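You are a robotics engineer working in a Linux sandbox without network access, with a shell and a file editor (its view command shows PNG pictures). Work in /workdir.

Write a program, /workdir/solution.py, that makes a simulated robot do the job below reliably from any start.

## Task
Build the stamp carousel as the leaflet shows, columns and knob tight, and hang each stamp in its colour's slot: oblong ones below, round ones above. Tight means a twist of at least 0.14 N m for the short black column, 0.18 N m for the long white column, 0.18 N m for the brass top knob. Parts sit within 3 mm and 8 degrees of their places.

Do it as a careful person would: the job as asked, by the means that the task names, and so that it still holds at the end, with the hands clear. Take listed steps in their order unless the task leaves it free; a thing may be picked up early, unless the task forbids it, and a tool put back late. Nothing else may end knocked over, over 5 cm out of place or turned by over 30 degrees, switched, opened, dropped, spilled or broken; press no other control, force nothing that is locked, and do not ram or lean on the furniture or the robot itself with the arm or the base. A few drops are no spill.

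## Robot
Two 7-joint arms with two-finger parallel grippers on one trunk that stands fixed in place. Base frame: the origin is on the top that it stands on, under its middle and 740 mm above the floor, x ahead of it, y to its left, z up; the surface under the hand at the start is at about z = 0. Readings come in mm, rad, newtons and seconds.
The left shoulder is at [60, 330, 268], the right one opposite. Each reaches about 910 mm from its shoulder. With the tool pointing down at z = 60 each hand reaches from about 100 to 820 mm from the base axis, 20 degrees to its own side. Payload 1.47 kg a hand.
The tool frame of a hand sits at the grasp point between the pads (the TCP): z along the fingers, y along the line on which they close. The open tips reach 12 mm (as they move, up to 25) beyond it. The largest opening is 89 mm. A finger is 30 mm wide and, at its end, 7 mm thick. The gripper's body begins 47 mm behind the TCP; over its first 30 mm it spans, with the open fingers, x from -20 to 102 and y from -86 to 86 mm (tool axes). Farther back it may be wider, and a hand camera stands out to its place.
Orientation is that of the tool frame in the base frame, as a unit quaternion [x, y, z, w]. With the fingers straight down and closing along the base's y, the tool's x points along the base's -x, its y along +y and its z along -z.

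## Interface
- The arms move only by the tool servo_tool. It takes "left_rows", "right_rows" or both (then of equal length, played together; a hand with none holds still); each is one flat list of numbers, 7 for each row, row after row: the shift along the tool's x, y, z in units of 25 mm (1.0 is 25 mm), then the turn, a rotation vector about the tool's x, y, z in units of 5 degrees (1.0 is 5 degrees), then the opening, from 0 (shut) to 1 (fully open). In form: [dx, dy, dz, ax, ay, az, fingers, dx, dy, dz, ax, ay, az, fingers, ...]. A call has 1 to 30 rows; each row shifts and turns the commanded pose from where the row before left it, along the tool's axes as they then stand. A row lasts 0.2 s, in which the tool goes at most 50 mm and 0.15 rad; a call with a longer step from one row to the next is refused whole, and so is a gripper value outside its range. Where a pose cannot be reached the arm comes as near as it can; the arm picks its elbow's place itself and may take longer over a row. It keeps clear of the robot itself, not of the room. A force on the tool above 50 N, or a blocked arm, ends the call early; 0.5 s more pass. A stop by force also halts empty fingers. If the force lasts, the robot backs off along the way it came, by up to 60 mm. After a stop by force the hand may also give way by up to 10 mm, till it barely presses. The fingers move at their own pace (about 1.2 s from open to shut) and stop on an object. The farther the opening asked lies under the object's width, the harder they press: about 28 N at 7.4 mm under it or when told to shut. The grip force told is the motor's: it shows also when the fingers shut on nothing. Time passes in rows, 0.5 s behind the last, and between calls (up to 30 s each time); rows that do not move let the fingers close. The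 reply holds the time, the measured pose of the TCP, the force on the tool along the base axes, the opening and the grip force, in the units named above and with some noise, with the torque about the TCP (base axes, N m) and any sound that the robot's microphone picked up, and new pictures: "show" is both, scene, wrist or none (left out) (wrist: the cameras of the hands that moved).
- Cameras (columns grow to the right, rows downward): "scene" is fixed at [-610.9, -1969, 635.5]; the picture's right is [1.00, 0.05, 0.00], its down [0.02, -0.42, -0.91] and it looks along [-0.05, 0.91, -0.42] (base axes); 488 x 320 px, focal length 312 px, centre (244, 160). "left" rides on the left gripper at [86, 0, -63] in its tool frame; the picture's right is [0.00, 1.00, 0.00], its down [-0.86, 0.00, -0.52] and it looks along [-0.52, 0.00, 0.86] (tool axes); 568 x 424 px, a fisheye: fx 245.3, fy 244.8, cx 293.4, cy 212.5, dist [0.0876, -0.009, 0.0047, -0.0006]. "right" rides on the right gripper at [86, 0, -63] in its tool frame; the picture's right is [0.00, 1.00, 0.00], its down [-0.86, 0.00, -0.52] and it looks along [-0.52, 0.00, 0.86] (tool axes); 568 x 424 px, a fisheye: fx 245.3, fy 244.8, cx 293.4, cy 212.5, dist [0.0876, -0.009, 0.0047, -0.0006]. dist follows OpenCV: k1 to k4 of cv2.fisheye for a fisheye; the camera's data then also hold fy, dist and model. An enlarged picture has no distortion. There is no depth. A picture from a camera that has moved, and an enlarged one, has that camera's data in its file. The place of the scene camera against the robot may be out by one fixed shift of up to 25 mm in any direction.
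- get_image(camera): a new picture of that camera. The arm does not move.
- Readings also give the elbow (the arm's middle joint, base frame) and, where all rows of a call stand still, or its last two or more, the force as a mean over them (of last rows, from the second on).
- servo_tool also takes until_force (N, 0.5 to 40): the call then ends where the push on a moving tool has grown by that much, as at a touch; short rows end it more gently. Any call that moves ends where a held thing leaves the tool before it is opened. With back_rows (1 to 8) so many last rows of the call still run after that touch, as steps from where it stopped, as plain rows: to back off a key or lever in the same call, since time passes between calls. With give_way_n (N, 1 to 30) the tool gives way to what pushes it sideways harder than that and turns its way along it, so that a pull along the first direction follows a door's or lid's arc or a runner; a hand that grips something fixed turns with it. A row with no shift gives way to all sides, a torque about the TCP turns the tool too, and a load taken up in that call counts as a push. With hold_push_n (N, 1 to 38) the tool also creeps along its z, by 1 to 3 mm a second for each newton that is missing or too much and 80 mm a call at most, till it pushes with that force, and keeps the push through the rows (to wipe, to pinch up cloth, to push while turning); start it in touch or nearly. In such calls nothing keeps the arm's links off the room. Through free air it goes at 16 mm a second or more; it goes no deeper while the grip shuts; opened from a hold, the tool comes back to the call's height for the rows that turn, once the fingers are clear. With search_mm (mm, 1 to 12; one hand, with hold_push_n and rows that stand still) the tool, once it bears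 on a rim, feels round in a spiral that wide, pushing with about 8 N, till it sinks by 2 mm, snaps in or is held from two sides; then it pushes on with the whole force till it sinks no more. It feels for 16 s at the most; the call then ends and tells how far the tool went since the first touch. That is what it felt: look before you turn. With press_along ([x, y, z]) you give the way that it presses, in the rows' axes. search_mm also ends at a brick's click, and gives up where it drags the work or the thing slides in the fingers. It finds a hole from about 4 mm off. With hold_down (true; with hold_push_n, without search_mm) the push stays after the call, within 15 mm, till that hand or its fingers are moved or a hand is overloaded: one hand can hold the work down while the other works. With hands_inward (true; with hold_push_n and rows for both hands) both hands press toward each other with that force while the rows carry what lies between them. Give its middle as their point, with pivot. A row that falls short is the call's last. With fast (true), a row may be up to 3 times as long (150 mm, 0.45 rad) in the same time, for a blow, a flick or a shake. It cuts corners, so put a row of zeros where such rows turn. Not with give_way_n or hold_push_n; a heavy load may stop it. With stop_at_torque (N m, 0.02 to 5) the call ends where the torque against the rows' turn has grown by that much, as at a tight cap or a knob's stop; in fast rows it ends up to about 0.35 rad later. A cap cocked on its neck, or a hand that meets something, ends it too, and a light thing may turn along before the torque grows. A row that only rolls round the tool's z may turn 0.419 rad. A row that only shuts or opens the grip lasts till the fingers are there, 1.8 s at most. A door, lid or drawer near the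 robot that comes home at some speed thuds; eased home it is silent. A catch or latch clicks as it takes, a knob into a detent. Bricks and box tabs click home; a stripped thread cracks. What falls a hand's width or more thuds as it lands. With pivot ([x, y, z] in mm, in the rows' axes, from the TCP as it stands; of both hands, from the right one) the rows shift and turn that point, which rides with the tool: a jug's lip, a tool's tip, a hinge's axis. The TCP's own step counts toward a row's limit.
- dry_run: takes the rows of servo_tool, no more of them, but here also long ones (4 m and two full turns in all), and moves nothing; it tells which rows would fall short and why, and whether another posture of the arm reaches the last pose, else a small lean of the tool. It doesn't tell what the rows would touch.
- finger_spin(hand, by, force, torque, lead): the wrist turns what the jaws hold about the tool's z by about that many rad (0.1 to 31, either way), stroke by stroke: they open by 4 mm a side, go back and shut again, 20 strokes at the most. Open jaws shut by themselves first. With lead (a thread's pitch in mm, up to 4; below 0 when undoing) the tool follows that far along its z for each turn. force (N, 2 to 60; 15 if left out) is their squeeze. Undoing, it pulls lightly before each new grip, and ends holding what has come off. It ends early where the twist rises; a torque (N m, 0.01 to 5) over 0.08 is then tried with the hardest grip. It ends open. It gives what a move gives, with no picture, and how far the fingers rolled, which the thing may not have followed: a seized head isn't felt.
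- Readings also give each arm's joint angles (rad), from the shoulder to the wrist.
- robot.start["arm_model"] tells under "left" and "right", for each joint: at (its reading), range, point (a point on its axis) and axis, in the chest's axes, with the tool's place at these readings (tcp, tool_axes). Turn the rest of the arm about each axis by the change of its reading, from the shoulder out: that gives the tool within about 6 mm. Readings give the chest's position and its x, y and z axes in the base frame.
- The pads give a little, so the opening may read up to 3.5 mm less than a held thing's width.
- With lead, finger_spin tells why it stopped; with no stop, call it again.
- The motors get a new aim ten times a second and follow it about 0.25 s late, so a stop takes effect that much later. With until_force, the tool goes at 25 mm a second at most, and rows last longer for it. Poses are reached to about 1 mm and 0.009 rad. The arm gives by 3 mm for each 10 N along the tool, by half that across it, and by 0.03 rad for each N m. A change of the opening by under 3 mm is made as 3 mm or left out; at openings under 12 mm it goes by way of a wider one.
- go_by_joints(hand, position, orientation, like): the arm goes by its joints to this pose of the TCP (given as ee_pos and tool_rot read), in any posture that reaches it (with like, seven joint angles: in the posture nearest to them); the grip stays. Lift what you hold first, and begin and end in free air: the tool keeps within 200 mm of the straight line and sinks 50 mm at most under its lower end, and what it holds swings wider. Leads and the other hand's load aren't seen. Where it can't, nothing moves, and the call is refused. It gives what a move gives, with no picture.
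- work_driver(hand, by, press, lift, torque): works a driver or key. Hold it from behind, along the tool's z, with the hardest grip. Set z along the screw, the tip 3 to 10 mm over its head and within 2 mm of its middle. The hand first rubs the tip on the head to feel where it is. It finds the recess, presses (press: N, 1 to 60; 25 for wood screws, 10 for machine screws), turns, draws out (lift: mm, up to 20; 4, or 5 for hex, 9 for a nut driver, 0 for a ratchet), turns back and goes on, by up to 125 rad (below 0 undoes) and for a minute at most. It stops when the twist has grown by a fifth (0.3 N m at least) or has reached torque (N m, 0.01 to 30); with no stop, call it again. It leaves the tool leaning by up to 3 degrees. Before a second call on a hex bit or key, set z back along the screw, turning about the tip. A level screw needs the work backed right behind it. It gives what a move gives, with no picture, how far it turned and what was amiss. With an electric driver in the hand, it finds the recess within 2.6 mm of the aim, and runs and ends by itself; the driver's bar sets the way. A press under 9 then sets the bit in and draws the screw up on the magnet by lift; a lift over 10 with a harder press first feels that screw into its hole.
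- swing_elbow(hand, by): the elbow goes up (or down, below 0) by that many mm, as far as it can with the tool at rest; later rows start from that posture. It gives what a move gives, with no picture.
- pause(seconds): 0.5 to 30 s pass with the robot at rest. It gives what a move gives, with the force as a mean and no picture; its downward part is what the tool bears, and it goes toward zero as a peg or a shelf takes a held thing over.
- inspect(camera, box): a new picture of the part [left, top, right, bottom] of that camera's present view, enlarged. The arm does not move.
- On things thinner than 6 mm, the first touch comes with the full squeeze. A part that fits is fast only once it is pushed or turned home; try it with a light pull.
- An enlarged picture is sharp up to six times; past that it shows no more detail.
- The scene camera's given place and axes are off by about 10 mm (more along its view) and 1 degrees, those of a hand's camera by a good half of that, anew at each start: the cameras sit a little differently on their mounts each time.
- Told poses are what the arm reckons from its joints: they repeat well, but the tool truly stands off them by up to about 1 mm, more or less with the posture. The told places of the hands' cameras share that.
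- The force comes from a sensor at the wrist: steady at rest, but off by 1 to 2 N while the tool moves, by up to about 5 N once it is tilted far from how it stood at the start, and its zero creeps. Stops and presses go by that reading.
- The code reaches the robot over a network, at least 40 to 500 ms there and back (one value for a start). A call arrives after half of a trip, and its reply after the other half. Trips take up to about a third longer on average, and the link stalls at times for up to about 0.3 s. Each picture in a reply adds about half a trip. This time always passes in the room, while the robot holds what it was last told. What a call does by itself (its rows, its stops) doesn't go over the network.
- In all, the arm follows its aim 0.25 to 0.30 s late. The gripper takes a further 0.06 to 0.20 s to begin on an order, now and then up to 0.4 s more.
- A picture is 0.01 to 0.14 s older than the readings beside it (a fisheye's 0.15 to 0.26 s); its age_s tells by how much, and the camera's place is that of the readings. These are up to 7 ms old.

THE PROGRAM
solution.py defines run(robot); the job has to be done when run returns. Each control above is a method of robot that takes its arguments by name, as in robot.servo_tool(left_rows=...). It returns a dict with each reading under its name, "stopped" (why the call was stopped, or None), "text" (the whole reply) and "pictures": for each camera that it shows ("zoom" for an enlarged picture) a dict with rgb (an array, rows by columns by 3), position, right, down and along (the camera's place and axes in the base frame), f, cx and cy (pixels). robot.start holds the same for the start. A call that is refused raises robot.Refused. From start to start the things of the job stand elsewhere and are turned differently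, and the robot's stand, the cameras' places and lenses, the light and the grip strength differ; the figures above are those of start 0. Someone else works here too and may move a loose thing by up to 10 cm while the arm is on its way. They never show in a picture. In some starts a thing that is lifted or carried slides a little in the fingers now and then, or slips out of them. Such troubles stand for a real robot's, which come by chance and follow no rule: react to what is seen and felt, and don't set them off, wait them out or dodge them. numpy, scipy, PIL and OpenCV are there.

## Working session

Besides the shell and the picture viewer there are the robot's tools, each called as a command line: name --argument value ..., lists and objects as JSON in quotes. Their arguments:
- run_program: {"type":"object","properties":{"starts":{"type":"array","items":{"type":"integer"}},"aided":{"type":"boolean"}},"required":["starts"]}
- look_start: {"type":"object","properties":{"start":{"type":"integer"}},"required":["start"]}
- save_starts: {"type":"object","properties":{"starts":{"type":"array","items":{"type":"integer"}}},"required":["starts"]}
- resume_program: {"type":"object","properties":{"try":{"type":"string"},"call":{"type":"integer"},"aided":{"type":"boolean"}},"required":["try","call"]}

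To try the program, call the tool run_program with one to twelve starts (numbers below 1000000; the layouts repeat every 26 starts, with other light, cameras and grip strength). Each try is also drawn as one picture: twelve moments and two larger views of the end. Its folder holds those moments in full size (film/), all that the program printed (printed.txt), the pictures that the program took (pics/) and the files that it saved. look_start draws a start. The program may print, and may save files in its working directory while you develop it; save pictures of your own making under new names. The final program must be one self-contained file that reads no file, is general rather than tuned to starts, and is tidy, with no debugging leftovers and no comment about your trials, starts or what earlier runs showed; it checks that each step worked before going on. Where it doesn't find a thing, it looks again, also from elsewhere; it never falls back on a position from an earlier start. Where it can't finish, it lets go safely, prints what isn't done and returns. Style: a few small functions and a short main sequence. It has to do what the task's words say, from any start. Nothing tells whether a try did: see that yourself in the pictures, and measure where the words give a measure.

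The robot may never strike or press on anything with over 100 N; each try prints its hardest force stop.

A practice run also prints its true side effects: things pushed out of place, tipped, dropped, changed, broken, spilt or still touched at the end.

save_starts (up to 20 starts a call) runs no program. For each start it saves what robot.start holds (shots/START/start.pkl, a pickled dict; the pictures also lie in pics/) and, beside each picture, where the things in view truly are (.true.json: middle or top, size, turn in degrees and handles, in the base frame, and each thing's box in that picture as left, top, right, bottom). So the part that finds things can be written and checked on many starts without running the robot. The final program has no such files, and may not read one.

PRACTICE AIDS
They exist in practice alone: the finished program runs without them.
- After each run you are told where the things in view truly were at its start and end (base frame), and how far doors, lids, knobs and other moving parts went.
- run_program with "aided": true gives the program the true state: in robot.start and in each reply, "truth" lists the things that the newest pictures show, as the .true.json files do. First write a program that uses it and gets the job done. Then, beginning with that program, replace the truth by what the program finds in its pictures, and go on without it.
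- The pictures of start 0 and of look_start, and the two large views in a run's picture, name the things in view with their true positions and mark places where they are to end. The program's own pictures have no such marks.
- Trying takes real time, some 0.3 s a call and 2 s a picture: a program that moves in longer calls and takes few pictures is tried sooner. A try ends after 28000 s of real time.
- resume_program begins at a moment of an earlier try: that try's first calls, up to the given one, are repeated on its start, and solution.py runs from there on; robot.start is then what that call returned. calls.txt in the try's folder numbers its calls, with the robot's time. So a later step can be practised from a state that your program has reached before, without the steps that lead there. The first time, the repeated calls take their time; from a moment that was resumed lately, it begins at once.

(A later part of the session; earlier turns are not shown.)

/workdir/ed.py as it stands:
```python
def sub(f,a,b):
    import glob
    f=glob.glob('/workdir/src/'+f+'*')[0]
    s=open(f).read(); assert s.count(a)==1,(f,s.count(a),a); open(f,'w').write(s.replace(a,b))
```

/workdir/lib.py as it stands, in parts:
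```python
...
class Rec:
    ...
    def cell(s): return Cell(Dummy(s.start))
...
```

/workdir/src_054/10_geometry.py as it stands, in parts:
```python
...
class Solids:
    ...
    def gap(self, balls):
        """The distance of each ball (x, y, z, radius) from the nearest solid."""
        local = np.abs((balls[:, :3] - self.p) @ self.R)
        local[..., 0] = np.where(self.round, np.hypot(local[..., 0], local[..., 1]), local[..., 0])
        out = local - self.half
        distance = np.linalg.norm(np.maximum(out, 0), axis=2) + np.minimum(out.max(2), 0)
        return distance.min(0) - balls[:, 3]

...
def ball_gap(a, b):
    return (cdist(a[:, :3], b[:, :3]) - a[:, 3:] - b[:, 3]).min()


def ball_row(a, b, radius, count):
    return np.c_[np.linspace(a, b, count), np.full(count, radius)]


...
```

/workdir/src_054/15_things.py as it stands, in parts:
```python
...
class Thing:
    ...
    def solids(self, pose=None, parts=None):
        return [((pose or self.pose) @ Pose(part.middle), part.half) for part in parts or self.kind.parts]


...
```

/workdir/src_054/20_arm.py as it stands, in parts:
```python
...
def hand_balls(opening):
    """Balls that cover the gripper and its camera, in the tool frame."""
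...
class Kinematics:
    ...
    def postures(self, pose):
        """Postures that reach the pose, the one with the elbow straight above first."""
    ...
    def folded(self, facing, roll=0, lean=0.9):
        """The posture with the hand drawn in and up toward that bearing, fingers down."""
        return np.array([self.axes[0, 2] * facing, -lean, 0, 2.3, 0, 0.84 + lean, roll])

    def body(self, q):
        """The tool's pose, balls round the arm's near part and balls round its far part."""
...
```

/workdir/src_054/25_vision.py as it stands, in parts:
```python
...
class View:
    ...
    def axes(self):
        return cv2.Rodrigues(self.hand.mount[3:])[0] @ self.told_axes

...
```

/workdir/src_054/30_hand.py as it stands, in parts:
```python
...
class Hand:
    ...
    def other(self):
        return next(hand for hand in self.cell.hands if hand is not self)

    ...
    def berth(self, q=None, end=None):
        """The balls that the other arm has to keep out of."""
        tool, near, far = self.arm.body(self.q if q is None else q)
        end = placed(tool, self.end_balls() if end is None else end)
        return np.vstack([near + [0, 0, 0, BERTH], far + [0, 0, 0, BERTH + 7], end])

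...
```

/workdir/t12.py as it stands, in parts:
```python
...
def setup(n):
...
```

```bash
cd /workdir; cat src/70_steps* src/80_main*
```

```text
# ---------------------------------------------------------------- the steps of the job

PITCH = 1.25
GIVEN_UP = 9  # as a count of misfits: the load is to be let go wherever it next touches down
COLUMN_TORQUE, KNOB_TORQUE = 0.35, 0.25  # the columns get more, so that they do not turn on when the knob is tightened


def make_room(cell):
    """Draws the base a little away from an arm's foot if it stands too close to that for every slot to be reached."""
    base, solids = cell.base, Solids(cell.fixed(cell.base)[1:])
    away = base.pose.p - cell.nearest_hands(base.pose.p)[0].arm.shoulder
    if np.hypot(*away[:2]) > 230 or not (pick := plan_pick(cell, base, ANY_GRASP[:2])):
        return
    shift = max((36 * heading(bearing(away) + angle) for angle in ANGLES[:7]),
                key=lambda shift: min(10, solids.gap(placed(base.pose + shift, BASE.balls)).min()))
    hand, cell.shaken = pick.hand, True
    go_to(pick)
    reach_for(pick)
    hand.grip(0)
    hand.slide(hand.aim + shift, speed=20, until_force=25)
    cell.move_carousel(base, base.pose + (hand.pose.p - pick.tool().p) * [1, 1, 0])
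    hand.grip(pick.opening)
    hand.withdraw(CARRY)


def go_to(pick):
    pick.hand.other.park()
    pick.hand.grip(pick.opening)
    pick.hand.travel(pick.posture, pick.tool(1))


def reach_for(pick):
    pick.hand.slide(pick.tool(1))
    if pick.hand.slide(pick.tool(), until_force=3):
        raise Trouble(f'the fingers touched something on their way to the {pick.thing.name}')


def take(cell, pick):
    """Takes hold of a thing and, unless it is on its thread, lifts it clear."""
    hand, thing = pick.hand, pick.thing
    go_to(pick)
    view = hand.look()
    check_target(cell, view, thing, 8)
    review(cell, view)
    reach_for(pick)
    check_target(cell, hand.look(), thing, 4)
    if apart(pick.tool().p, hand.pose.p) > 1.2:
        hand.slide(hand.aim + (pick.tool().p - hand.pose.p) * [1, 1, 0])
    mounted, way = thing.mounted, way_out(cell, thing)
    hand.close_on(thing, thing.pose, pick.width)
    if mounted and thing.twist:
        tighten(cell, hand)
        return check_seat(cell, hand, thing)
    tool = hand.aim
    for shift in way:
        hand.slide(tool + shift, speed=40 if len(way) > 1 else 120)


def hand_over(cell, giver, offer, first, second):
    """Passes a thing that was picked up lying to the other hand, which takes it along its axis."""
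    taker, thing = giver.other, giver.load
    giver.misfits += 1
    taker.park()
    giver.travel(first, offer)
    check_hold(cell, giver.look(), giver)
    pose = giver.pose @ giver.hold
    tool = taking_tool(thing, pose)
    taker.grip(thing.kind.width + 20)
    taker.travel(second, tool.nudged([0, 0, -75]))
    if taker.slide(tool, until_force=4):
        raise Trouble(f'the fingers touched something on their way to the {thing.name}')
    giver.feel()
    taker.close_on(thing, pose, thing.kind.width, excess=9)  # if it is askew, it squares up once the giver lets go
    giver.load = None
    giver.grip(giver.width + 22)
    giver.withdraw(60)
    giver.park()


def set_down(cell, hand):
    thing = hand.load
    hand.other.park()
    posture, tool = plan_set_down(cell, hand)
    hand.travel(posture, tool + CARRY * Z)
    view, rest = hand.look(), tool @ hand.hold
    check_hold(cell, view, hand)
    review(cell, view)
    if (tool @ hand.hold).axis @ rest.axis < 0.97:
        raise Trouble(f'the {thing.name} has swung round in the fingers')
    if not hand.slide(tool + 22 * Z, until_force=3):
        hand.slide(tool - 6 * Z, speed=10, until_force=3)
    early = (hand.pose @ hand.hold).p[2] > rest.p[2] + 9
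    if early and hand.misfits < GIVEN_UP:
        hand.misfits = GIVEN_UP
        cell.kept_clear.append((Pose(rest.p), (60, 50)))
        raise Trouble(f'something is in the way of the {thing.name}')
    hand.give_up_load()
    thing.pose = None if early else rest
    hand.grip(hand.width + 14)
    hand.withdraw(CARRY)


def seat(cell, hand, posture, above):
    """Brings the load to its place on the carousel and fits it there."""
    thing = hand.load
    hand.other.park()
    hand.travel(posture, above)
    view = hand.look()
    check_hold(cell, view, hand)
    if thing.hangs or thing.twist:
        check_carousel(cell, view, thing.support)
    posture, above = plan_seat(cell, hand, thing, hand.hold) or (None, None)
    if above and alike(above, hand.pose) and np.abs(posture - hand.q)[:4].max() < 0.4:
        hand.slide(above)
        (hang if thing.hangs else screw_on if thing.twist else slip_on)(cell, hand, above - way_in(thing)[0])
        check_seat(cell, hand, thing)


def misfit(cell, hand):
    cell.shaken, hand.misfits = True, hand.misfits + 1
    return Trouble(f'the {hand.load.name} does not go into its place')


def feel_for_stud(hand):
    hand.rows([STILL] * 3, hold_push_n=10, search_mm=5, press_along=(hand.pose.R.T @ -Z).tolist())


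def slip_on(cell, hand, tool):
    """Lowers a disc over the stud of its column, which has a thin tip and then a shoulder, and turns it true."""
    disc, touched = hand.load, hand.slide(tool - 5 * Z, speed=15, until_force=2.5)
    for _ in range(3):
        if hand.pose.p[2] > tool.p[2] + 4:
            feel_for_stud(hand)
    if not touched or hand.pose.p[2] > tool.p[2] + 10:
        hand.slide(hand.aim + 40 * Z, speed=40)
        raise misfit(cell, hand)
    hand.give_up_load()
    if find_on_carousel(cell, [hand.look()], disc):
        spin = np.clip(wrap(disc.place.yaw - disc.pose.yaw), -0.25, 0.25)
        hand.slide(upright(disc.place.p, spin) @ (hand.pose - disc.place.p))
        disc.pose = disc.last_seen = upright(disc.pose.p, disc.pose.yaw + spin)
    hand.grip(hand.width + 14)


def screw_on(cell, hand, tool):
    """Lowers a part onto its stud and gives it a first turn; a light pull tells whether the thread has taken."""
    hand.slide(tool + 14 * Z, until_force=3)
    for retry in (False, True, True):
        if not hand.slide(hand.aim - 15 * Z, speed=8, until_force=3):
            break
        if retry:
            feel_for_stud(hand)
        hand.slide(hand.aim.nudged([0, 0, 0.2], 0.6 * Z))
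        height = hand.pose.p[2]
        if hand.slide(hand.aim + 8 * Z, speed=5, until_force=3) and hand.pose.p[2] < height + 3:
            return tighten(cell, hand)
    raise misfit(cell, hand)


def tighten(cell, hand):
    """Spins the part home, and then tries it with the full grip for the twist that it holds."""
    thing = hand.load
    torque = KNOB_TORQUE if thing.kind is KNOB else COLUMN_TORQUE
    hand.give_up_load()
    for _ in range(5):
        reply = cell.call('finger_spin', hand=hand.name, by=31, force=15, torque=torque, lead=PITCH)
        hand.aim, hand.opening = hand.pose, hand.width
        if reply and reply['stopped'] and holds_twist(hand, thing.twist + 0.04):
            thing.tight = True
            return
    raise Trouble(f'the {thing.name} does not get tight')


def holds_twist(hand, twist):
    """Grips the part and turns it on by a few small steps; tells whether it resists with that twist."""
    if hand.q[6] > 2.5:
        hand.slide(hand.aim.nudged([0, 0, 0], -0.5 * Z))
    opening, idle = hand.opening, hand.read('ft_torque')[2]
    hand.grip(0)
    for _ in range(8):
        hand.rows([(np.zeros(3), 0.035 * Z), STILL, STILL])
        if held := hand.read('ft_torque')[2] - idle >= twist:
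            break
    hand.grip(opening)
    return held


def hang(cell, hand, tool):
    """Slides a stamp's neck in to the end of its slot, and lowers its head onto the disc."""
    (out, side, _), (above, mouth, inside) = hand.load.place.R.T, way_in(hand.load)
    for aside in np.outer([0, 2.5, -2.5], side):
        if hand.slide(tool + aside + mouth, until_force=3):
            raise misfit(cell, hand)
        if not hand.slide(tool + aside + inside + 5 * out, speed=12, until_force=4):
            hand.slide(tool + aside + inside - 4 * out, speed=6, until_force=2.5)
        if (hand.pose.p - tool.p) @ out < 6:
            break
        hand.slide(tool + aside + mouth, speed=40)
    else:
        hand.slide(tool + above)
        raise misfit(cell, hand)
    rest = hand.pose - inside + 0.7 * out
    if not hand.slide(rest + 4 * Z, until_force=6):
        hand.slide(rest - 2 * Z, speed=8, until_force=2.5)
    hand.give_up_load()
    hand.grip(31)


def push_home(cell, hand, posture, tool, stamp):
    """Pushes a stamp to the end of its slot with a corner of the shut fingers."""
    clear = tool + RUN_UP * stamp.place.R[:, 0]
    hand.other.park()
    hand.grip(0)
    hand.travel(posture, clear)
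    hand.slide(tool, speed=10, until_force=2.5)
    hand.slide(clear)
    stamp.last_seen = stamp.place
    check_seat(cell, hand, stamp)


def check_seat(cell, hand, thing):
    """Looks at a thing that was just let go at its place, and draws the hand back."""
    view = hand.look()
    hand.withdraw(thing.kind.height - thing.kind.tips + 30)
    if not find_on_carousel(cell, [view], thing) or not thing.seated:
        cell.shaken = True
        if not thing.kind.is_plate:
            lose(thing)
        raise Trouble(f'the {thing.name} does not seem to sit right')
    if thing.twist:
        find_carousel(cell)
        cell.wound = thing.support.pose.yaw


def check_all(cell):
    """Looks the finished carousel over for stamps that have left their places and for threads that were turned back."""
    views = find_carousel(cell)
    for thing in cell.things:
        if thing.hangs and missing(cell, views, thing):
            lose(thing)
        elif thing.hangs:
            pose, quality = fit(views, thing, thing.pose, cell.screens(thing), IN_SLOT, thing.place.R)
            crept = (thing.place.inverse() @ pose).p[0]
            if quality > SURE and crept > SLOT_PLAY:
                thing.pose, thing.seated = thing.place.nudged(crept * X), False
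        elif thing.kind is KNOB and wrap(thing.support.pose.yaw - cell.wound) > np.radians(4):
            thing.seated = thing.tight = False


# ---------------------------------------------------------------- the job

def advance(cell, thing):
    """Takes the next step toward having that thing seated."""
    hand, lost = cell.carrier(), [other for other in cell.lost() if other is thing or not other.sought]
    if cell.shaken:
        find_carousel(cell)
    elif not hand and lost:
        locate(cell, lost[0])
    elif not hand and thing.kind.labels and thing.label < 0.8:
        find_label(cell, thing)
    elif not hand and (plan := plan_push(cell, thing)):
        push_home(cell, *plan, thing)
    elif not hand:
        take(cell, choose_pick(cell, thing))
    elif hand.load is thing and hand.misfits < 2 and (plan := plan_seat(cell, hand, thing, hand.hold)):
        seat(cell, hand, *plan)
    elif hand.load is thing and hand.misfits < 2 and (plan := plan_handover(cell, hand)):
        hand_over(cell, hand, *plan)
    else:
        set_down(cell, hand)


def back_off(cell):
    """Draws the hands back from whatever went wrong, the empty one first."""
    for hand in sorted(cell.hands, key=lambda hand: bool(hand.load)):
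        if hand.rest is not None and hand.pose.p[2] < 340:
            if not hand.load and hand.opening == 0:
                hand.grip(hand.width + 14)
            hand.withdraw(40)


def attempt(cell, step, *arguments):
    """Runs a step; tells whether it went without trouble."""
    try:
        step(cell, *arguments)
        return True
    except Trouble as trouble:
        print(f'Trying again: {trouble}.')
        return step is not back_off and attempt(cell, back_off) and False


def see_to(cell, thing):
    """Works on a thing till it is seated or too much has gone wrong; tells whether it is seated."""
    steps = troubles = 0
    cell.kept_clear.clear()
    for hand in cell.hands:
        hand.barred.clear()
    while not thing.seated and steps < 40 and troubles < 15:
        steps, troubles = steps + 1, troubles + (not attempt(cell, advance, thing))
    return thing.seated


def build(cell):
    """Seats the things in their order, till all are there at a last look or one cannot be seated."""
    for _ in range(3):
        if not all(see_to(cell, thing) for thing in cell.things):
            return
        if attempt(cell, check_all) and all(thing.seated for thing in cell.things):
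            return


def leave(cell):
    if cell.carrier():
        set_down(cell, cell.carrier())
    for hand in cell.hands:
        hand.park()


def run(robot):
    cell = Cell(robot)
    if any(attempt(cell, survey) for _ in range(3)):
        attempt(cell, make_room)
        build(cell)
        any(attempt(cell, leave) for _ in range(3))
    left = [thing.name for thing in cell.things if not thing.seated]
    print('Not done: ' + ', '.join(left) if left else 'The carousel is built and all stamps hang in their slots.')
```

```bash
cd /workdir; cat lib.py; cat t91.py; cat t93.py; cat t76.py; cat bx.py; cat drop.py
```

```text
import glob,pickle,json,time,os
exec(''.join(open(f).read() for f in sorted(glob.glob('/workdir/src/*.py'))))
np.set_printoptions(precision=1, suppress=True, linewidth=200)
from montage import mont
class Dummy:
    class Refused(Exception): pass
    def __init__(s,start): s.start=start
def shot(n): return Cell(Dummy(pickle.load(open(f'/workdir/shots/{n}/start.pkl','rb'))))
def draw(view,things,scale=2):
    im=cv2.resize(view.rgb[:,:,::-1],None,fx=scale,fy=scale,interpolation=cv2.INTER_CUBIC)
    for t,pose in things:
        for part in t.kind.parts+t.kind.marks+t.kind.notches+t.kind.labels:
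            _,px,_=view.outline(pose@part.corners)
            for u in px[view.framed(px)]: cv2.circle(im,tuple(np.rint((u+.5)*scale-.5).astype(int).tolist()),1,(255,0,255),-1)
    return im
PAL=dict(table=(150,140,110),steel=None,wood=(140,80,30),red=(255,0,0),orange=(255,140,0),yellow=(255,255,0),green=(0,170,0),teal=(0,220,220),blue=(0,0,255),purple=(170,0,220),grey=(120,150,190),white=(255,255,255),black=(0,0,0))
def labelmap(view):
    im=np.full(view.rgb.shape,90,np.uint8)
    for k,c in PAL.items():
        if c: im[view.bits&BITS[k]>0]=c[::-1]
    im[(view.bits&BITS['white']>0)&(view.bits&BITS['grey']>0)]=(240,210,190)
    return im
def explain(h,q):
    tool,near,far=h.arm.body(q); end=placed(tool,h.end_balls()); every=np.vstack([near[-4:],far,end]); g=h.cell.solids().gap(every)
    it=h.cell.fixed(); k=int(np.argmin([Solids([i]).gap(every).min() for i in it]))
    return dict(q=q.round(2).tolist(),p=tool.p.round().tolist(),solid=round(g.min()),which=(k,int(g.argmin())),self1=round(ball_gap(end,near)),self2=round(ball_gap(far[-5:],near)+30),rival=round(ball_gap(every,h.other.berth())))
_route=Hand.route
def route_dbg(s,goal,m):
    r=_route(s,goal,m)
    if not r and m<18: os.environ.get('V') and print('ROUTE FAIL',s.name,explain(s,s.q),explain(s,goal),sep='\n  ')
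    return r
Hand.route=route_dbg
class Rec:
    def __init__(s,run):
        s.dir=sorted(glob.glob(f'/workdir/runs/{run}'))[-1]; s.rec=pickle.load(open(s.dir+'/rec.pkl','rb'))
        s.files=sorted([f for f in glob.glob(s.dir+'/pics/*.png') if '/000_' not in f],key=lambda f:int(os.path.basename(f).split('_')[0]))
        s.files=s.files[len(s.files)-sum(len(r['pictures']) for _,_,r in s.rec[1:] if not isinstance(r,str)):]
        s.start=s.rec[0][2]; s.shots=[]; reply=s.start; k=0; n=0
        for name,args,r in s.rec[1:]:
            if isinstance(r,str): continue
            n+=1
            if 'left_ee_pos' in r: reply=r
            for cam,p in r['pictures'].items():
                s.shots.append((cam,reply,p,s.files[k],n)); k+=1
        s.last=reply
    def cell(s): return Cell(Dummy(s.start))
    def view(s,c,k):
        cam,reply,p,f,n=s.shots[k]; c.reply=reply
        v=View(c.hands[cam=='right'],dict(p,rgb=cv2.imread(f)[:,:,::-1].copy())); v.k=k; return v
def truth(n):
    out={}
    for h in('left','right'):
        for t in json.load(open(f'/workdir/shots/{n%26}/pics/000_{h}.true.json'))['things']: out[t['name'].replace('slotted ','')]=t
    return out
def report(c,n,finds=None):
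    T=truth(n); o=[]
    for t in c.things[1:]:
        s=f'{t.name:20s}'
        if t.pose is None: s+=' LOST'
        else:
            s+=f' {t.pose.p.round()} ax{t.pose.axis.round(1)}'
            if t.name in T:
                tr=T[t.name]; s+=f" err{(t.pose.p[:2]-tr['centre'][:2])}"
                if 'oblong' in t.name: s+=' dyaw %.0f lab %.1f'%(np.degrees(wrap(t.pose.yaw-np.radians(tr['yaw']-90))),t.label)
                if 'disc' in t.name: s+=' dyaw %.1f'%np.degrees(wrap(t.pose.yaw-np.radians(tr['yaw'])))
        if finds: s+=' | '+' '.join('%.2f%s'%(r,'*' if p is t.pose else '' if p.axis[2]>.9 else 'L') for r,th,p in sorted(finds,key=lambda f:-f[0]) if th is t)
        o.append(s)
    return '\n'.join(o)
def crop(view,things,centre,half=60,scale=5,labels=False):
    u,v=np.rint(view.project(np.array(centre,float))).astype(int); k=int(half)
    im=draw(view,things,scale); pad=k*scale
    im=cv2.copyMakeBorder(im,pad,pad,pad,pad,0); u=int(np.clip(u,0,567)); v=int(np.clip(v,0,423))
    out=im[v*scale:(v+2*k)*scale,u*scale:(u+2*k)*scale]
    if labels:
        lm=cv2.copyMakeBorder(cv2.resize(labelmap(view),None,fx=scale,fy=scale,interpolation=0),pad,pad,pad,pad,0)
        out=np.hstack([out,lm[v*scale:(v+2*k)*scale,u*scale:(u+2*k)*scale]])
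    return out
def prepare(run,mid=None):
    r=Rec(run); c=r.cell()
    if mid is None:
        for k in range(5):
            q,p=base_in(c,r.view(c,k))
            if q>.4: break
        mid=p.p[:2]
    c.middle=np.array([*mid,0.]); c.base.pose=Pose(c.middle)
    vs=[r.view(c,k) for k in range(len(r.shots))]
    ps=[calibrate(c,h,[v for v in vs if v.hand is h]) for h in c.hands]
    c.base.pose=ps[0]; c.hands[1].bias=ps[1].p-ps[0].p
    return r,c,vs
def thing(c,name): return next(t for t in c.things if name in t.name)
def load_state(c,s):
    U=lambda p: None if p is None else Pose(p[0],np.array(p[1]))
    c.middle=np.array(s['middle']); c.leaflet=np.array(s.get('leaflet') or c.middle+[219,-20,0])
    for t,(a,b,d,e,f) in zip(c.things,s['things']): t.pose,t.last_seen,t.seated,t.tight,t.label=U(a),U(b),d,e,f
    for h,(a,b,tc,d,e,f,g,i) in zip(c.hands,s['hands']):
        h.bias,h.mount,h.table_colour,h.aim,h.opening,h.load,h.hold,h.rest=np.array(a),np.array(b),np.float32(tc),U(d),e,f and c.things[f],U(g),np.array(i)
def states(run): return pickle.load(open(sorted(glob.glob(f'/workdir/runs/{run}'))[-1]+'/states.pkl','rb'))
def surveyed(run):
    r=Rec(run); c=r.cell(); S=states(run); n=min(k for k in S if isinstance(k,int)); load_state(c,S[n]); poses=[t.pose for t in c.things]
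    for t in c.things[1:]: t.pose=None
    vs=[r.view(c,k) for k in range(len(r.shots)) if r.shots[k][4]<=n]
    for t,p in zip(c.things,poses): t.pose=p
    return r,c,vs
def fits(run):
    "yields (caller, thing, before, after, q, view) for the close fits of a run"
    r=Rec(run); c=r.cell()
    for k,v in states(run).items():
        if not isinstance(k,int):
            load_state(c,v[7]); yield k[0],v[1],thing(c,v[2]),Pose(v[3][0],np.array(v[3][1])),Pose(v[4][0],np.array(v[4][1])),v[5],(lambda k=v[6]-1:r.view(c,k)),c
from t12 import *
for n in (5,11,21,22,0,13,6):
    m,c=setup(n)
    zone=ball_row(c.middle+100*Z,c.middle+520*Z,0,9)
    for h in c.hands[:1]:
        print(n,h.name,c.middle[:2].round(),'rest %.1f'%(-h.rest[0]*h.side))
        for lean in (.9,.6):
            o=[]
            for a in np.linspace(-0.5,1.0,16):
                q=h.arm.folded(h.side*a,lean=lean); t,near,far=h.arm.body(q)
                o.append('%.1f:%d/%d'%(a,min(99,h.gap(q,c.solids(),hand_balls(60),h.other.berth())),ball_gap(np.vstack([near[-4:],far,placed(t,hand_balls(60))]),zone)))
            print('   ',lean,*o)
from lib import *
import sys
run='054_start273'; r=Rec(run); S=states(run); c=r.cell(); load_state(c,S[388])
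t=thing(c,'orange oblong'); sc=c.screens()
for b in (402,429,460):
    vs=[r.view(c,k) for k in range(len(r.shots)) if 388<r.shots[k][4]<=b]
    best=[]
    for yaw in np.radians([120,135,150]):
      for tilt in (0,.2):
        R=turn(Z,yaw)@turn(Y,-tilt)@LYING; g=Pose(np.array([359,-147,17])-R@[0,0,32],R)
        sv=showing(vs,t,g,sc); rt,p=settle(vs,t,g,sc,False); best.append((rt,p,len(sv)))
    print(b,len(vs),[(round(x[0],2),x[2]) for x in best]); rt,p,_=best_of(best); print('  best',p.p,p.axis.round(2),p.R[:,0].round(2),'colour',round(colour_score(showing(vs,t,p,sc),t,p),2),[round(v.shows(p@t.kind.main.probes,sc).mean(),1) for v in vs])
    f=strays(c,vs,t,sc); print('  strays',[(round(a,2),(q@[0,0,32]).round().tolist()) for a,q in sorted(f,key=lambda x:-x[0])[:5]], 'near',[(round(a,2),(q@[0,0,32]).round().tolist(),q.axis.round(1).tolist()) for a,q in f if np.linalg.norm(q@[0,0,32]-[359,-147,19])<25])
ims=[crop(v,[(t,p)],p@[0,0,32],60,3,True) for v in vs if v.shows(p@t.kind.main.probes,sc).mean()>.2][:6]
while len(ims)%2: ims.append(ims[0]*0)
cv2.imwrite('v/a.png',np.vstack([np.hstack(ims[k:k+2]) for k in range(0,len(ims),2)]))
# t76.py RUN[:n] ... : strays() on the views of each locate
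from lib import *
from t69 import truths
import sys,re
def locates(run):
    L=open(Rec(run).dir+'/log.txt').read().split('\n'); S=states(run); st=None
    for i,l in enumerate(L):
        if l.startswith('# STATE'): st=int(l.split()[2])
        if l.startswith('# == locate'):
            nxt=next((int(x.split()[2]) for x in L[i:] if x.startswith('# STATE')),10**6); yield st,nxt,l[12:]
ims=[]
for a in sys.argv[1:]:
  run,*want=a.split(':'); r=Rec(run); T=truths(r); S=states(run)
  for st,nxt,name in locates(run):
    if want and str(st) not in want: continue
    c=r.cell(); load_state(c,S[st]); t=thing(c,name); vs=[r.view(c,k) for k in range(len(r.shots)) if st<r.shots[k][4]<=nxt]
    tr=next((T[k][name] for k in sorted(T) if st<k<=nxt and name in T[k]),None)
    print(run,st,name,len(vs),'views','truth',tr and (tr['centre'],tr['tilt'],round(apart(np.array(tr['centre']),c.base.pose.p))))
    if not want: continue
    for sel in ([vs[:4],vs] if len(vs)>4 else [vs]):
        t0=time.process_time(); F=sorted(strays(c,sel,t,c.screens()),key=lambda f:-f[0])
        print('   %.0fs'%(time.process_time()-t0),*['%.2f %s %.0f |'%(q,(p@(t.kind.height/2*Z)).round(),np.degrees(np.arccos(p.axis[2].clip(-1,1)))) for q,p in F[:4]])
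    if F:
        p=F[0][1]; m=np.array(tr['centre'],float) if tr else p@(t.kind.height/2*Z)
        for v in (sorted(vs,key=lambda v:np.linalg.norm(v.eye-m)-1000*v.shows(m[None],c.screens())[0])*4)[:4]: ims.append(crop(v,[(t,p)],m,60,3))
if ims: cv2.imwrite('v/a.png',np.vstack([np.hstack(ims[k:k+4]) for k in range(0,len(ims),4)]))
import sys,glob,pickle,json
# usage: bx.py [stop=NAME] [run=RUN call=N] [multi=RUN:N,RUN:N] [exp=FILE] [final=1]
o=dict(a.split('=') for a in sys.argv[1:])
src=''.join(open(f).read() for f in sorted(glob.glob('src/*.py')))
if 'final' in o: open('solution.py','w').write(src); sys.exit()
if 'run' in o: o['multi']=o['run']+':'+o['call']
S={}
for item in o['multi'].split(',') if 'multi' in o else ():
    run,n=item.split(':'); d=sorted(glob.glob('runs/'+run))[-1]; state=pickle.load(open(d+'/states.pkl','rb'))[int(n)]
    rec=[r[2] for r in pickle.load(open(d+'/rec.pkl','rb')) if not isinstance(r[2],str)]
    start=json.loads(json.dumps({k:rec[0][k] for k in('arm_model','chest position')},default=lambda a:a.tolist()))
    r=next(r for r in rec[int(n)::-1] if 'left_ee_pos' in r); S[(r['t'],*map(float,r['left_ee_pos']),*map(float,r['right_ee_pos']))]=state,start
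open('solution.py','w').write(src+open('devlog.py').read()+f'STOP={o.get("stop")!r}\nSTATES={S!r}\nOPT={o!r}\n'+open('body.py').read()+(open(o['exp']).read() if 'exp' in o else ''))

# ======== experiment: let things go on the way to their seats
_seat=seat; _dropped={}; _rng=np.random.default_rng(int(_time.time()))
def seat(cell,hand,posture,above):
    t=hand.load
    if _dropped.get(t.name,0)>=int(OPT.get('times',1)) or not any(w in t.name for w in OPT['drop'].split(',')): return _seat(cell,hand,posture,above)
    _dropped[t.name]=_dropped.get(t.name,0)+1
    hand.other.park(); hand.travel(posture,above); way=way_in(t); tool=above-way[0]; u=_rng.random()
    if t.hangs: shift=way[0] if u<.4 else way[1]+(way[0]-way[1])*_rng.random() if u<.6 else way[1]*[1-.5*(u-.6)/.4,1-.5*(u-.6)/.4,1]
    else: shift=way[0]*(1 if u<.6 else .6)+_rng.normal(0,1.5 if u>.3 else 15,3)*[1,1,0]
    hand.slide(tool+shift); ROBOT.note('DROP',t.name,shift)
    hand.grip(hand.width+6); hand.grip(0)
_search2=search
def _truth(name):
    for n,a,r in ROBOT.rec[::-1]:
        t=isinstance(r,dict) and r.get('truth'); t=t['things'] if isinstance(t,dict) else t or []
        for q in t:
            if q['name'].replace('slotted ','')==name: return q
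_locate=locate
def locate(cell,thing):
    try: _locate(cell,thing)
    except Trouble:
        if not thing.hangs: raise
        thing.pose=Pose([2000,0,0]); thing.seated=True
    finally:
        q=_truth(thing.name)
        if q: _b.print('TRUTH',thing.name,'r=%.0f z=%.0f tilt %.0f'%(apart(np.array(q['centre'],float),cell.base.pose.p),q['centre'][2],q['tilt']),'found' if thing.pose and thing.pose.p[0]<1000 else 'NOT')
def check_all(cell): pass
```

```bash
cd /workdir; cat ed.py; cat t12.py; cat mk.sh; cat > /tmp/e1.py <<'EOF'
from ed import sub
sub('50','''    """The folded posture that is swung as far from the other arm as it can be without passing a narrow spot."""
''','''    """The folded posture that is swung clear of the carousel and of the other arm without passing a narrow spot."""
''')
sub('50','''    hand.rest = postures[next(k for k in roomy if k + 1 not in roomy)]
''','''    choices = postures[roomy[0]:next(k + 1 for k in roomy if k + 1 not in roomy)]
    above_base = ball_row(cell.middle + 100 * Z, cell.middle + 520 * Z, 0, 9)
    hand.rest = max(reversed(choices), key=lambda q: min(175, ball_gap(hand.berth(q), above_base)))
''')
EOF
PYTHONPATH=. python3 /tmp/e1.py; cat > t94.py <<'EOF'
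from t12 import *
for n in range(26):
    m,c=setup(n); zone=ball_row(c.middle+100*Z,c.middle+520*Z,0,9)
    print(n,c.middle[:2].round(),*['%s %.1f gap %d'%(h.name,h.rest[0]*h.arm.axes[0,2]*h.side,ball_gap(h.berth(h.rest),zone)) for h in c.hands])
EOF
python3 t94.py
```

```text
def sub(f,a,b):
    import glob
    f=glob.glob('/workdir/src/'+f+'*')[0]
    s=open(f).read(); assert s.count(a)==1,(f,s.count(a),a); open(f,'w').write(s.replace(a,b))
# planner mock over layouts:  t12.py [layouts...]   env SEED, V
from mock import *
import sys,lib
BASES={0:(320,168),1:(317,112),2:(320,111),3:(317,110),4:(322,115),5:(167,160),6:(320,15),7:(320,18),8:(317,10),9:(322,110),10:(318,108),11:(275,160),12:(322,12),13:(320,-92),14:(320,10),15:(323,9),16:(322,8),17:(322,108),18:(318,164),19:(322,70),20:(320,113),21:(272,160),22:(278,56),23:(322,113),24:(320,-95),25:(320,116)}
G=lib.__dict__; Hand.look=lambda s:None; V=os.environ.get('V'); SEED=int(os.environ.get('SEED',0))
for f in('review','check_target','check_hold','check_carousel','find_carousel','check_all'): G[f]=lambda *a:None
def fitted(cell,hand,tool):
    for s in way_in(hand.load)[1:]+[0]: hand.slide(tool+s)
    w=hand.width; hand.load.tight=True; hand.give_up_load(); hand.grip(w+10)
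G['hang']=G['screw_on']=G['slip_on']=fitted
def foc(cell,views,t): t.seated=True; return True
G['lose']=lambda t:None; G['find_on_carousel']=foc; G['missing']=lambda *a:False
def close_on(s,thing,pose,width,excess=3,f=Hand.close_on):
    s.cell.robot.held[s.name]=width; f(s,thing,pose,width)
Hand.close_on=close_on
def servo(s,f=Mock.servo_tool,**k):
    r=f(s,**k)
    for h in('left','right'):
        if h+'_rows' in k and k[h+'_rows'][-1]==0: r[h+"_grip_width"]=s.held.get(h,32)
    return r
Mock.servo_tool=servo
LOG=[]
def logged(name,text):
    f=G[name]
    def g(*a): LOG.append(text(*a)); V and print(LOG[-1]); return f(*a)
    G[name]=g
short=lambda t:''.join(w[:2] for w in t.name.split()[:2])
def desc(c,p):
    lean=np.degrees(np.arccos(min(1,-p.tool().axis[2]))); play=(p.opening-p.width)/2
    return f"{p.hand.name[0].upper()}{short(p.thing)}"+(f'/l{lean:.0f}' if lean>2 else '')+(f'/p{play:.0f}' if play<8 else '')
logged('take',desc); logged('set_down',lambda c,h:'DOWN'); logged('hand_over',lambda c,h,*a:'>')
G['print']=lambda *a,**k:(LOG.append('!'+a[0][14:50]) if a and str(a[0]).startswith('Try') else __builtins__.print(*a,**k))
def found(n):
    f=sorted(glob.glob(f'/workdir/found/{n}.pkl')); return pickle.load(open(f[0],'rb')) if f else {}
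def setup(n):
    rng=np.random.default_rng(100*SEED+n); m=Mock(n); m.held={}; c=Cell(m); T=truth(n); F=found(n)
    for hand in c.hands:
        foot = hand.arm.shoulder * [1, 1, 0]
        b=bearing(hand.pose.p - foot); hand.slide(Pose(foot + 290 * heading(max(b,0) if hand.side>0 else b) + 360 * Z, hand.pose.R))
    A=pickle.load(open(f'/workdir/found/all{n}.pkl','rb')) if os.path.exists(f'/workdir/found/all{n}.pkl') else ({},np.array([*BASES[n%26],0.]),np.array([*BASES[n%26],0.])+[219,-20,0])
    c.middle=A[1]; c.base.pose=Pose(c.middle)
    for h in c.hands: choose_rest(c,h)
    c.leaflet=A[2]
    for t in c.things[1:]:
        t.label=2
        if t.name in A[0]: t.pose=Pose(*A[0][t.name])
        elif t.name in T and 'column' not in t.name and 'knob' not in t.name:
            t.pose=upright([*T[t.name]['centre'][:2],0],np.radians(T[t.name]['yaw']-(90 if 'oblong' in t.name else 0)))
        elif t.name in F: t.pose=Pose(*F[t.name])
    def scatter(t,draw):
        while True:
            t.pose=None; p=draw(); b=placed(p,t.kind.balls)
            if Solids(c.fixed()[1:]+[(c.base.pose,(100,50))]).gap(b).min()>22 and min(apart(p.p,h.arm.shoulder) for h in c.hands)>105 and p.p[0]>c.middle[0]-300: t.pose=p; return
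    for t in c.lost(): scatter(t,lambda:upright(c.middle+[rng.uniform(-230,220),rng.uniform(-50,330) if 'stamp' not in t.name else rng.uniform(-400,0),0],rng.uniform(0,7))@t.kind.rests[0])
    if SEED>=10:
        for k in rng.choice(np.arange(1,20),3,replace=False):
            t=c.things[k]; p0=t.pose.p*[1,1,0]; scatter(t,lambda:upright(p0+[*rng.uniform(-70,70,2),0],rng.uniform(0,7))@t.kind.rests[rng.integers(len(t.kind.rests))])
    return m,c
if __name__=='__main__':
  for n in map(int,sys.argv[1:] or range(26)):
    m,c=setup(n); LOG.clear(); t0=time.time()
    attempt(c,make_room); c.shaken=False; build(c); attempt(c,leave)
    o=[x for k,x in enumerate(LOG) if '/' in x or x[0]=='!' or x=='DOWN' or LOG[k+1:k+2]==['DOWN']]
    o=[x for k,x in enumerate(o) if x not in o[max(0,k-2):k] or x=='DOWN'][:14]
    print(n,'OK' if all(t.seated for t in c.things) else 'FAIL '+next(t.name for t in c.things if not t.seated),getattr(m,'short',''),m.moves,round(m.r['t']),'%.0fs'%(time.time()-t0),' '.join(o),flush=True)
(python3 t12.py 0 1 2 3 4 6 7 8 9 10 11 12 13 14 > v/m1.txt &  python3 t12.py 5 15 16 17 18 19 20 21 22 23 24 25 > v/m2.txt; wait); cut -c1-${1:-170} v/m1.txt v/m2.txt
0 [318. 161.] left 0.5 gap 175 right 0.0 gap 407
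1 [317. 112.] left 0.6 gap 193 right 0.2 gap 368
2 [318. 112.] left 0.6 gap 194 right 0.2 gap 369
3 [317. 111.] left 0.6 gap 193 right 0.2 gap 368
4 [316. 112.] left 0.6 gap 192 right 0.2 gap 368
5 [169. 160.] left -0.2 gap 84 right -0.5 gap 316
6 [317.  11.] left 0.6 gap 262 right 0.6 gap 279
7 [318.  11.] left 0.6 gap 263 right 0.6 gap 279
8 [317.  11.] left 0.6 gap 262 right 0.6 gap 279
9 [319. 110.] left 0.6 gap 196 right 0.3 gap 365
10 [319. 111.] left 0.6 gap 195 right 0.2 gap 369
11 [270. 161.] left 0.3 gap 142 right -0.3 gap 349
12 [319.  11.] left 0.6 gap 263 right 0.6 gap 280
13 [318. -89.] left 0.1 gap 354 right 0.6 gap 207
14 [318.  11.] left 0.6 gap 262 right 0.6 gap 279
15 [319.  12.] left 0.6 gap 262 right 0.6 gap 281
16 [319.  13.] left 0.6 gap 262 right 0.6 gap 282
17 [318. 113.] left 0.6 gap 194 right 0.2 gap 370
18 [317. 161.] left 0.5 gap 174 right 0.0 gap 407
19 [319.  62.] left 0.6 gap 226 right 0.4 gap 324
20 [317. 113.] left 0.6 gap 192 right 0.2 gap 370
21 [269. 161.] left 0.3 gap 142 right -0.3 gap 349
22 [269.  61.] left 0.6 gap 193 right 0.4 gap 296
23 [319. 113.] left 0.6 gap 194 right 0.2 gap 370
24 [319. -89.] left 0.1 gap 355 right 0.6 gap 208
25 [317. 112.] left 0.6 gap 193 right 0.2 gap 369
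```

```bash
cd /workdir; cat > t94.py <<'EOF'
from t12 import *
for n in (5,11):
    m,c=setup(n); zone=ball_row(c.middle+100*Z,c.middle+520*Z,0,9); h=c.hands[0]
    print(n,[(round(a,1),round(ball_gap(h.berth(h.arm.folded(a)),zone)),round(ball_gap(h.berth(h.arm.folded(a))[13:],zone)),round(h.gap(h.arm.folded(a),c.solids(),hand_balls(60),h.other.berth()))) for a in np.linspace(-.5,.6,12).tolist()])
    print(len(h.arm.body(h.q)[1]))
EOF
python3 t94.py; python3 t91.py | head -6
```

```text
5 [(-0.5, 27, 27, 145), (-0.4, 47, 47, 145), (-0.3, 65, 65, 145), (-0.2, 85, 85, 145), (-0.1, 84, 104, 145), (0.0, 76, 124, 145), (0.1, 70, 143, 145), (0.2, 64, 146, 145), (0.3, 60, 146, 145), (0.4, 56, 146, 143), (0.5, 55, 146, 128), (0.6, 54, 147, 111)]
13
11 [(-0.5, 19, 19, 145), (-0.4, 33, 33, 145), (-0.3, 44, 44, 145), (-0.2, 52, 52, 145), (-0.1, 67, 67, 145), (0.0, 85, 85, 145), (0.1, 105, 105, 145), (0.2, 125, 125, 145), (0.3, 143, 147, 145), (0.4, 137, 168, 143), (0.5, 131, 190, 128), (0.6, 127, 210, 111)]
13
5 left [169. 160.] rest -0.2
    0.9 -0.5:99/34 -0.4:99/52 -0.3:99/72 -0.2:99/91 -0.1:99/111 0.0:99/130 0.1:99/149 0.2:99/144 0.3:99/135 0.4:99/125 0.5:99/116 0.6:99/107 0.7:89/98 0.8:68/89 0.9:49/81 1.0:33/73
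    0.6 -0.5:99/75 -0.4:99/93 -0.3:99/104 -0.2:99/113 -0.1:99/122 0.0:99/131 0.1:99/136 0.2:99/128 0.3:99/121 0.4:99/113 0.5:99/106 0.6:99/98 0.7:99/92 0.8:99/86 0.9:85/80 1.0:63/76
11 left [270. 161.] rest 0.3
    0.9 -0.5:99/28 -0.4:99/39 -0.3:99/48 -0.2:99/59 -0.1:99/75 0.0:99/94 0.1:99/114 0.2:99/135 0.3:99/156 0.4:99/177 0.5:99/198 0.6:99/199 0.7:89/189 0.8:68/180 0.9:49/171 1.0:33/162
    0.6 -0.5:99/9 -0.4:99/33 -0.3:99/54 -0.2:99/77 -0.1:99/102 0.0:99/129 0.1:99/153 0.2:99/174 0.3:99/186 0.4:99/196 0.5:99/194 0.6:99/186 0.7:99/179 0.8:99/171 0.9:86/165 1.0:63/158
```

```bash
cd /workdir; cat > /tmp/e1.py <<'EOF'
from ed import sub
sub('50','''    hand.rest = max(reversed(choices), key=lambda q: min(175, ball_gap(hand.berth(q), above_base)))
''','''    hand.rest = max(reversed(choices), key=lambda q: min(175, ball_gap(hand.arm.links(q), above_base)))
''')
sub('20','''    def body(self, q):
''','''    def links(self, q):
        """Balls round the upper arm, the forearm and the wrist."""
        _, near, far = self.body(q)
        return np.vstack([near[-4:], far])

    def body(self, q):
''')
EOF
PYTHONPATH=. python3 /tmp/e1.py; cat > t94.py <<'EOF'
from t12 import *
o=[]
for n in range(26):
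    m,c=setup(n); o.append('%d:%.1f/%.1f'%(n,*[h.rest[0]*h.arm.axes[0,2]*h.side for h in c.hands]))
print(*o)
EOF
python3 t94.py; timeout 550 python3 t12.py 5 11 21
```

```text
0:0.6/0.0 1:0.6/0.2 2:0.6/0.2 3:0.6/0.2 4:0.6/0.2 5:0.1/-0.5 6:0.6/0.6 7:0.6/0.6 8:0.6/0.6 9:0.6/0.3 10:0.6/0.2 11:0.6/-0.3 12:0.6/0.6 13:0.1/0.6 14:0.6/0.6 15:0.6/0.6 16:0.6/0.6 17:0.6/0.2 18:0.6/0.0 19:0.6/0.4 20:0.6/0.2 21:0.6/-0.3 22:0.6/0.4 23:0.6/0.2 24:0.1/0.6 25:0.6/0.2
5 OK  130 636 226s Rshbl/l11 DOWN Lrero DOWN Lteob DOWN Lladi/l15/p6 Llowh/l11/p6 DOWN Rreob/l36/p6 DOWN !there is no free way for the right a Ryeob/l15/p6 Rteob/l27/p6
11 OK  96 509 60s Lshbl/l11 Lorob DOWN Rblob DOWN Lyeob DOWN Lladi/l15/p6 Llowh/l11 Lblob/l36/p6 Lpuob/l27/p6 DOWN Lpuob/l15/p6 Rwhro/l27/p6
21 OK  94 481 31s Lshbl/l36/p6 Lblob DOWN Lladi/l15/p6 Llowh/l11 Rorob/l27/p6 Rgrob/l27/p6 DOWN Lblob/l27/p6 Rpuob/l15/p6 Lbrkn/p6
```

```bash
cd /workdir; cat body.py | head -70; cat st.sh; cat lg.sh; grep -n "STATE\|==" runs/054_start263/log.txt | tail -12
```

```text
import builtins as _b
_states={}
def _P(p): return None if p is None else (p.p.tolist(),p.R.tolist())
def _U(p): return None if p is None else Pose(p[0],np.array(p[1]))
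def dump(c):
    return dict(middle=c.middle.tolist(),leaflet=None if c.leaflet is None else c.leaflet.tolist(),shaken=c.shaken,wound=float(c.wound),
      things=[(_P(t.pose),_P(t.last_seen),bool(t.seated),bool(t.tight),float(t.label)) for t in c.things],
      hands=[(h.bias.tolist(),h.mount.tolist(),h.table_colour.tolist(),_P(h.aim),float(h.opening),h.load and c.things.index(h.load),_P(h.hold),h.rest.tolist()) for h in c.hands])
def undump(c,s):
    c.middle=np.array(s['middle']); c.leaflet=np.array(s.get('leaflet') or c.middle+[219,-20,0]); c.shaken=s["shaken"]; c.wound=s.get("wound",0)
    for t,(a,b,d,e,f) in zip(c.things,s['things']): t.pose,t.last_seen,t.seated,t.tight,t.label=_U(a),_U(b),d,e,f
    for h,(a,b,tc,d,e,f,g,i) in zip(c.hands,s['hands']):
        h.bias,h.mount,h.table_colour,h.aim,h.opening,h.load,h.hold,h.rest=np.array(a),np.array(b),np.float32(tc),_U(d),e,f and c.things[f],_U(g),np.array(i)
def _hook(robot):
    G=globals(); note=robot.note; quiet=[0]
    def step(name,text):
        f=G[name]
        def g(*a):
            note('==',name,text(*a)); return f(*a)
        G[name]=g
    step('take',lambda c,p:f'{p.thing.name} {p.hand.name} at {p.thing.pose.p} open {p.opening} hold axis {p.hold.axis.round(2).tolist()} d {np.degrees(p.hold.inverse().yaw):.0f}')
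    for n in('hand_over','set_down','seat'): step(n,lambda c,h,*a:f'{h.load.name} {h.name}')
    step('locate',lambda c,t:t.name); step('find_label',lambda c,t:t.name); step('check_seat',lambda c,h,t:t.name)
    step('push_home',lambda c,h,*a:f'{a[-1].name} {h.name}')
    for n in('find_carousel','check_all','leave','back_off'): step(n,lambda c:'')
    for n in('candidates','base_in'):
        def hush(*a,f=G[n]):
            quiet[0]+=1
            try: return f(*a)
            finally: quiet[0]-=1
        G[n]=hush
    f0=fit
    def fit_(views,thing,pose,screens,freedom,axes=np.eye(3),*a,**k):
        p,q=f0(views,thing,pose,screens,freedom,axes,*a,**k)
        if not quiet[0]:
            m=thing.kind.main.middle
            note(f'fit {_sys._getframe(1).f_code.co_name} {thing.name} q{q:.2f} d{(p@m-pose@m)@axes} w{np.degrees(rotvec(p.R@pose.R.T)@axes)} at{p.p}')
            _states[robot.n,len(_states)]=('fit',_sys._getframe(1).f_code.co_name,thing.name,_P(pose),_P(p),q,robot.npic,dump(views[0].hand.cell))
        return p,q
    G['fit']=fit_
    h0=check_hold
    def check_hold_(cell,view,hand):
        a=hand.hold; d=dump(cell); quiet[0]+=1
        try: h0(cell,view,hand)
        finally: quiet[0]-=1
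        b=hand.hold; t=hand.load; m=t.kind.main.middle; q=f0([view],t,hand.pose@b,cell.screens(t),IN_HAND,hand.pose.R,(1.5,))[1]
        note(f'fit check_hold {t.name} q{q:.2f} d{b@m-a@m} w{np.degrees(rotvec(b.R@a.R.T))} at{(hand.pose@b).p}')
        _states[robot.n,len(_states)]=('fit','check_hold',t.name,_P(hand.pose@a),_P(hand.pose@b),q,robot.npic,d)
    G['check_hold']=check_hold_
    s0=search
    def search_(cell,views,lowest):
        lost=cell.lost(); finds=s0(cell,views,lowest); len(lost)>5 and note('leaflet',cell.leaflet is not None and cell.leaflet-cell.middle)
        for t in lost: note('search',t.name,'LOST' if not t.pose else f'{t.pose.p} ax{t.pose.axis} yaw {np.degrees(t.pose.yaw):.0f} lab {t.label:.1f}',' '.join('%.2f%s'%(r,'*' if t.pose and apart(p.p,t.pose.p)<1e-6 else '') for r,th,p in sorted(finds,key=lambda f:-f[0]) if th is t))
        return finds
    G['search']=search_
    a0=advance
    def advance_(cell,thing):
        _states[robot.n]=dump(cell); note('STATE',robot.n); t0=_time.process_time()
        if thing.name==STOP: raise SystemExit
        a0(cell,thing)
    G['advance']=advance_
    def print_(*a,**k):
        if k: return _b.print(*a,**k)
        _b.print(f'[{robot.n}]',*a); note('!!',*a); quiet.append(str(a))
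        if sum('nowhere' in x for x in quiet[1:])>2: raise SystemExit
    G['print']=print_
_run=run
def run(robot):
    r=robot.start; STATE=None
    if STATES:
# st.sh RUN : state number before the first take of each thing
awk '/# STATE/{n=$3} /# == take/{k=$4" "$5; if(!(k in s)){s[k]=1; printf "%s:%s  ", k, n}} END{print ""}' runs/$1/log.txt
# lg.sh RUN from to : compact call log
awk -v a=$2 -v b=$3 '{ if ($1 ~ /^[0-9]+$/) n=$1; if (n>=a && n<=b) print }' runs/$1/log.txt | grep -v "get_image\|STATE" | sed "s, hardest press.*so far: [0-9]*,," | sed 's/{position: [^}]*}//; s/servo_tool //; s/go_by_joints/go/; s/until_force/uf/; s/stopped in row \([0-9]*\) ([a-z]* hand): TOUCH.*/TOUCH\1/; s/: /:/g; s/press_along[^]]*]//; s/,d:\[0.0,0.0,0.0\]//' | if [ -z "$T" ]; then sed 's/ T\[[^]]*\]//'; else cat; fi | cut -c1-${W:-170}
1018:# STATE 835
1019:# == seat black round stamp left
1025:# STATE 839
1026:# == seat black round stamp left
1032:# STATE 843
1033:# == seat black round stamp left
1039:# STATE 847
1040:# == seat black round stamp left
1053:# == check_seat black round stamp
1057:# == check_all 
1058:# == find_carousel 
1086:# == leave 
```

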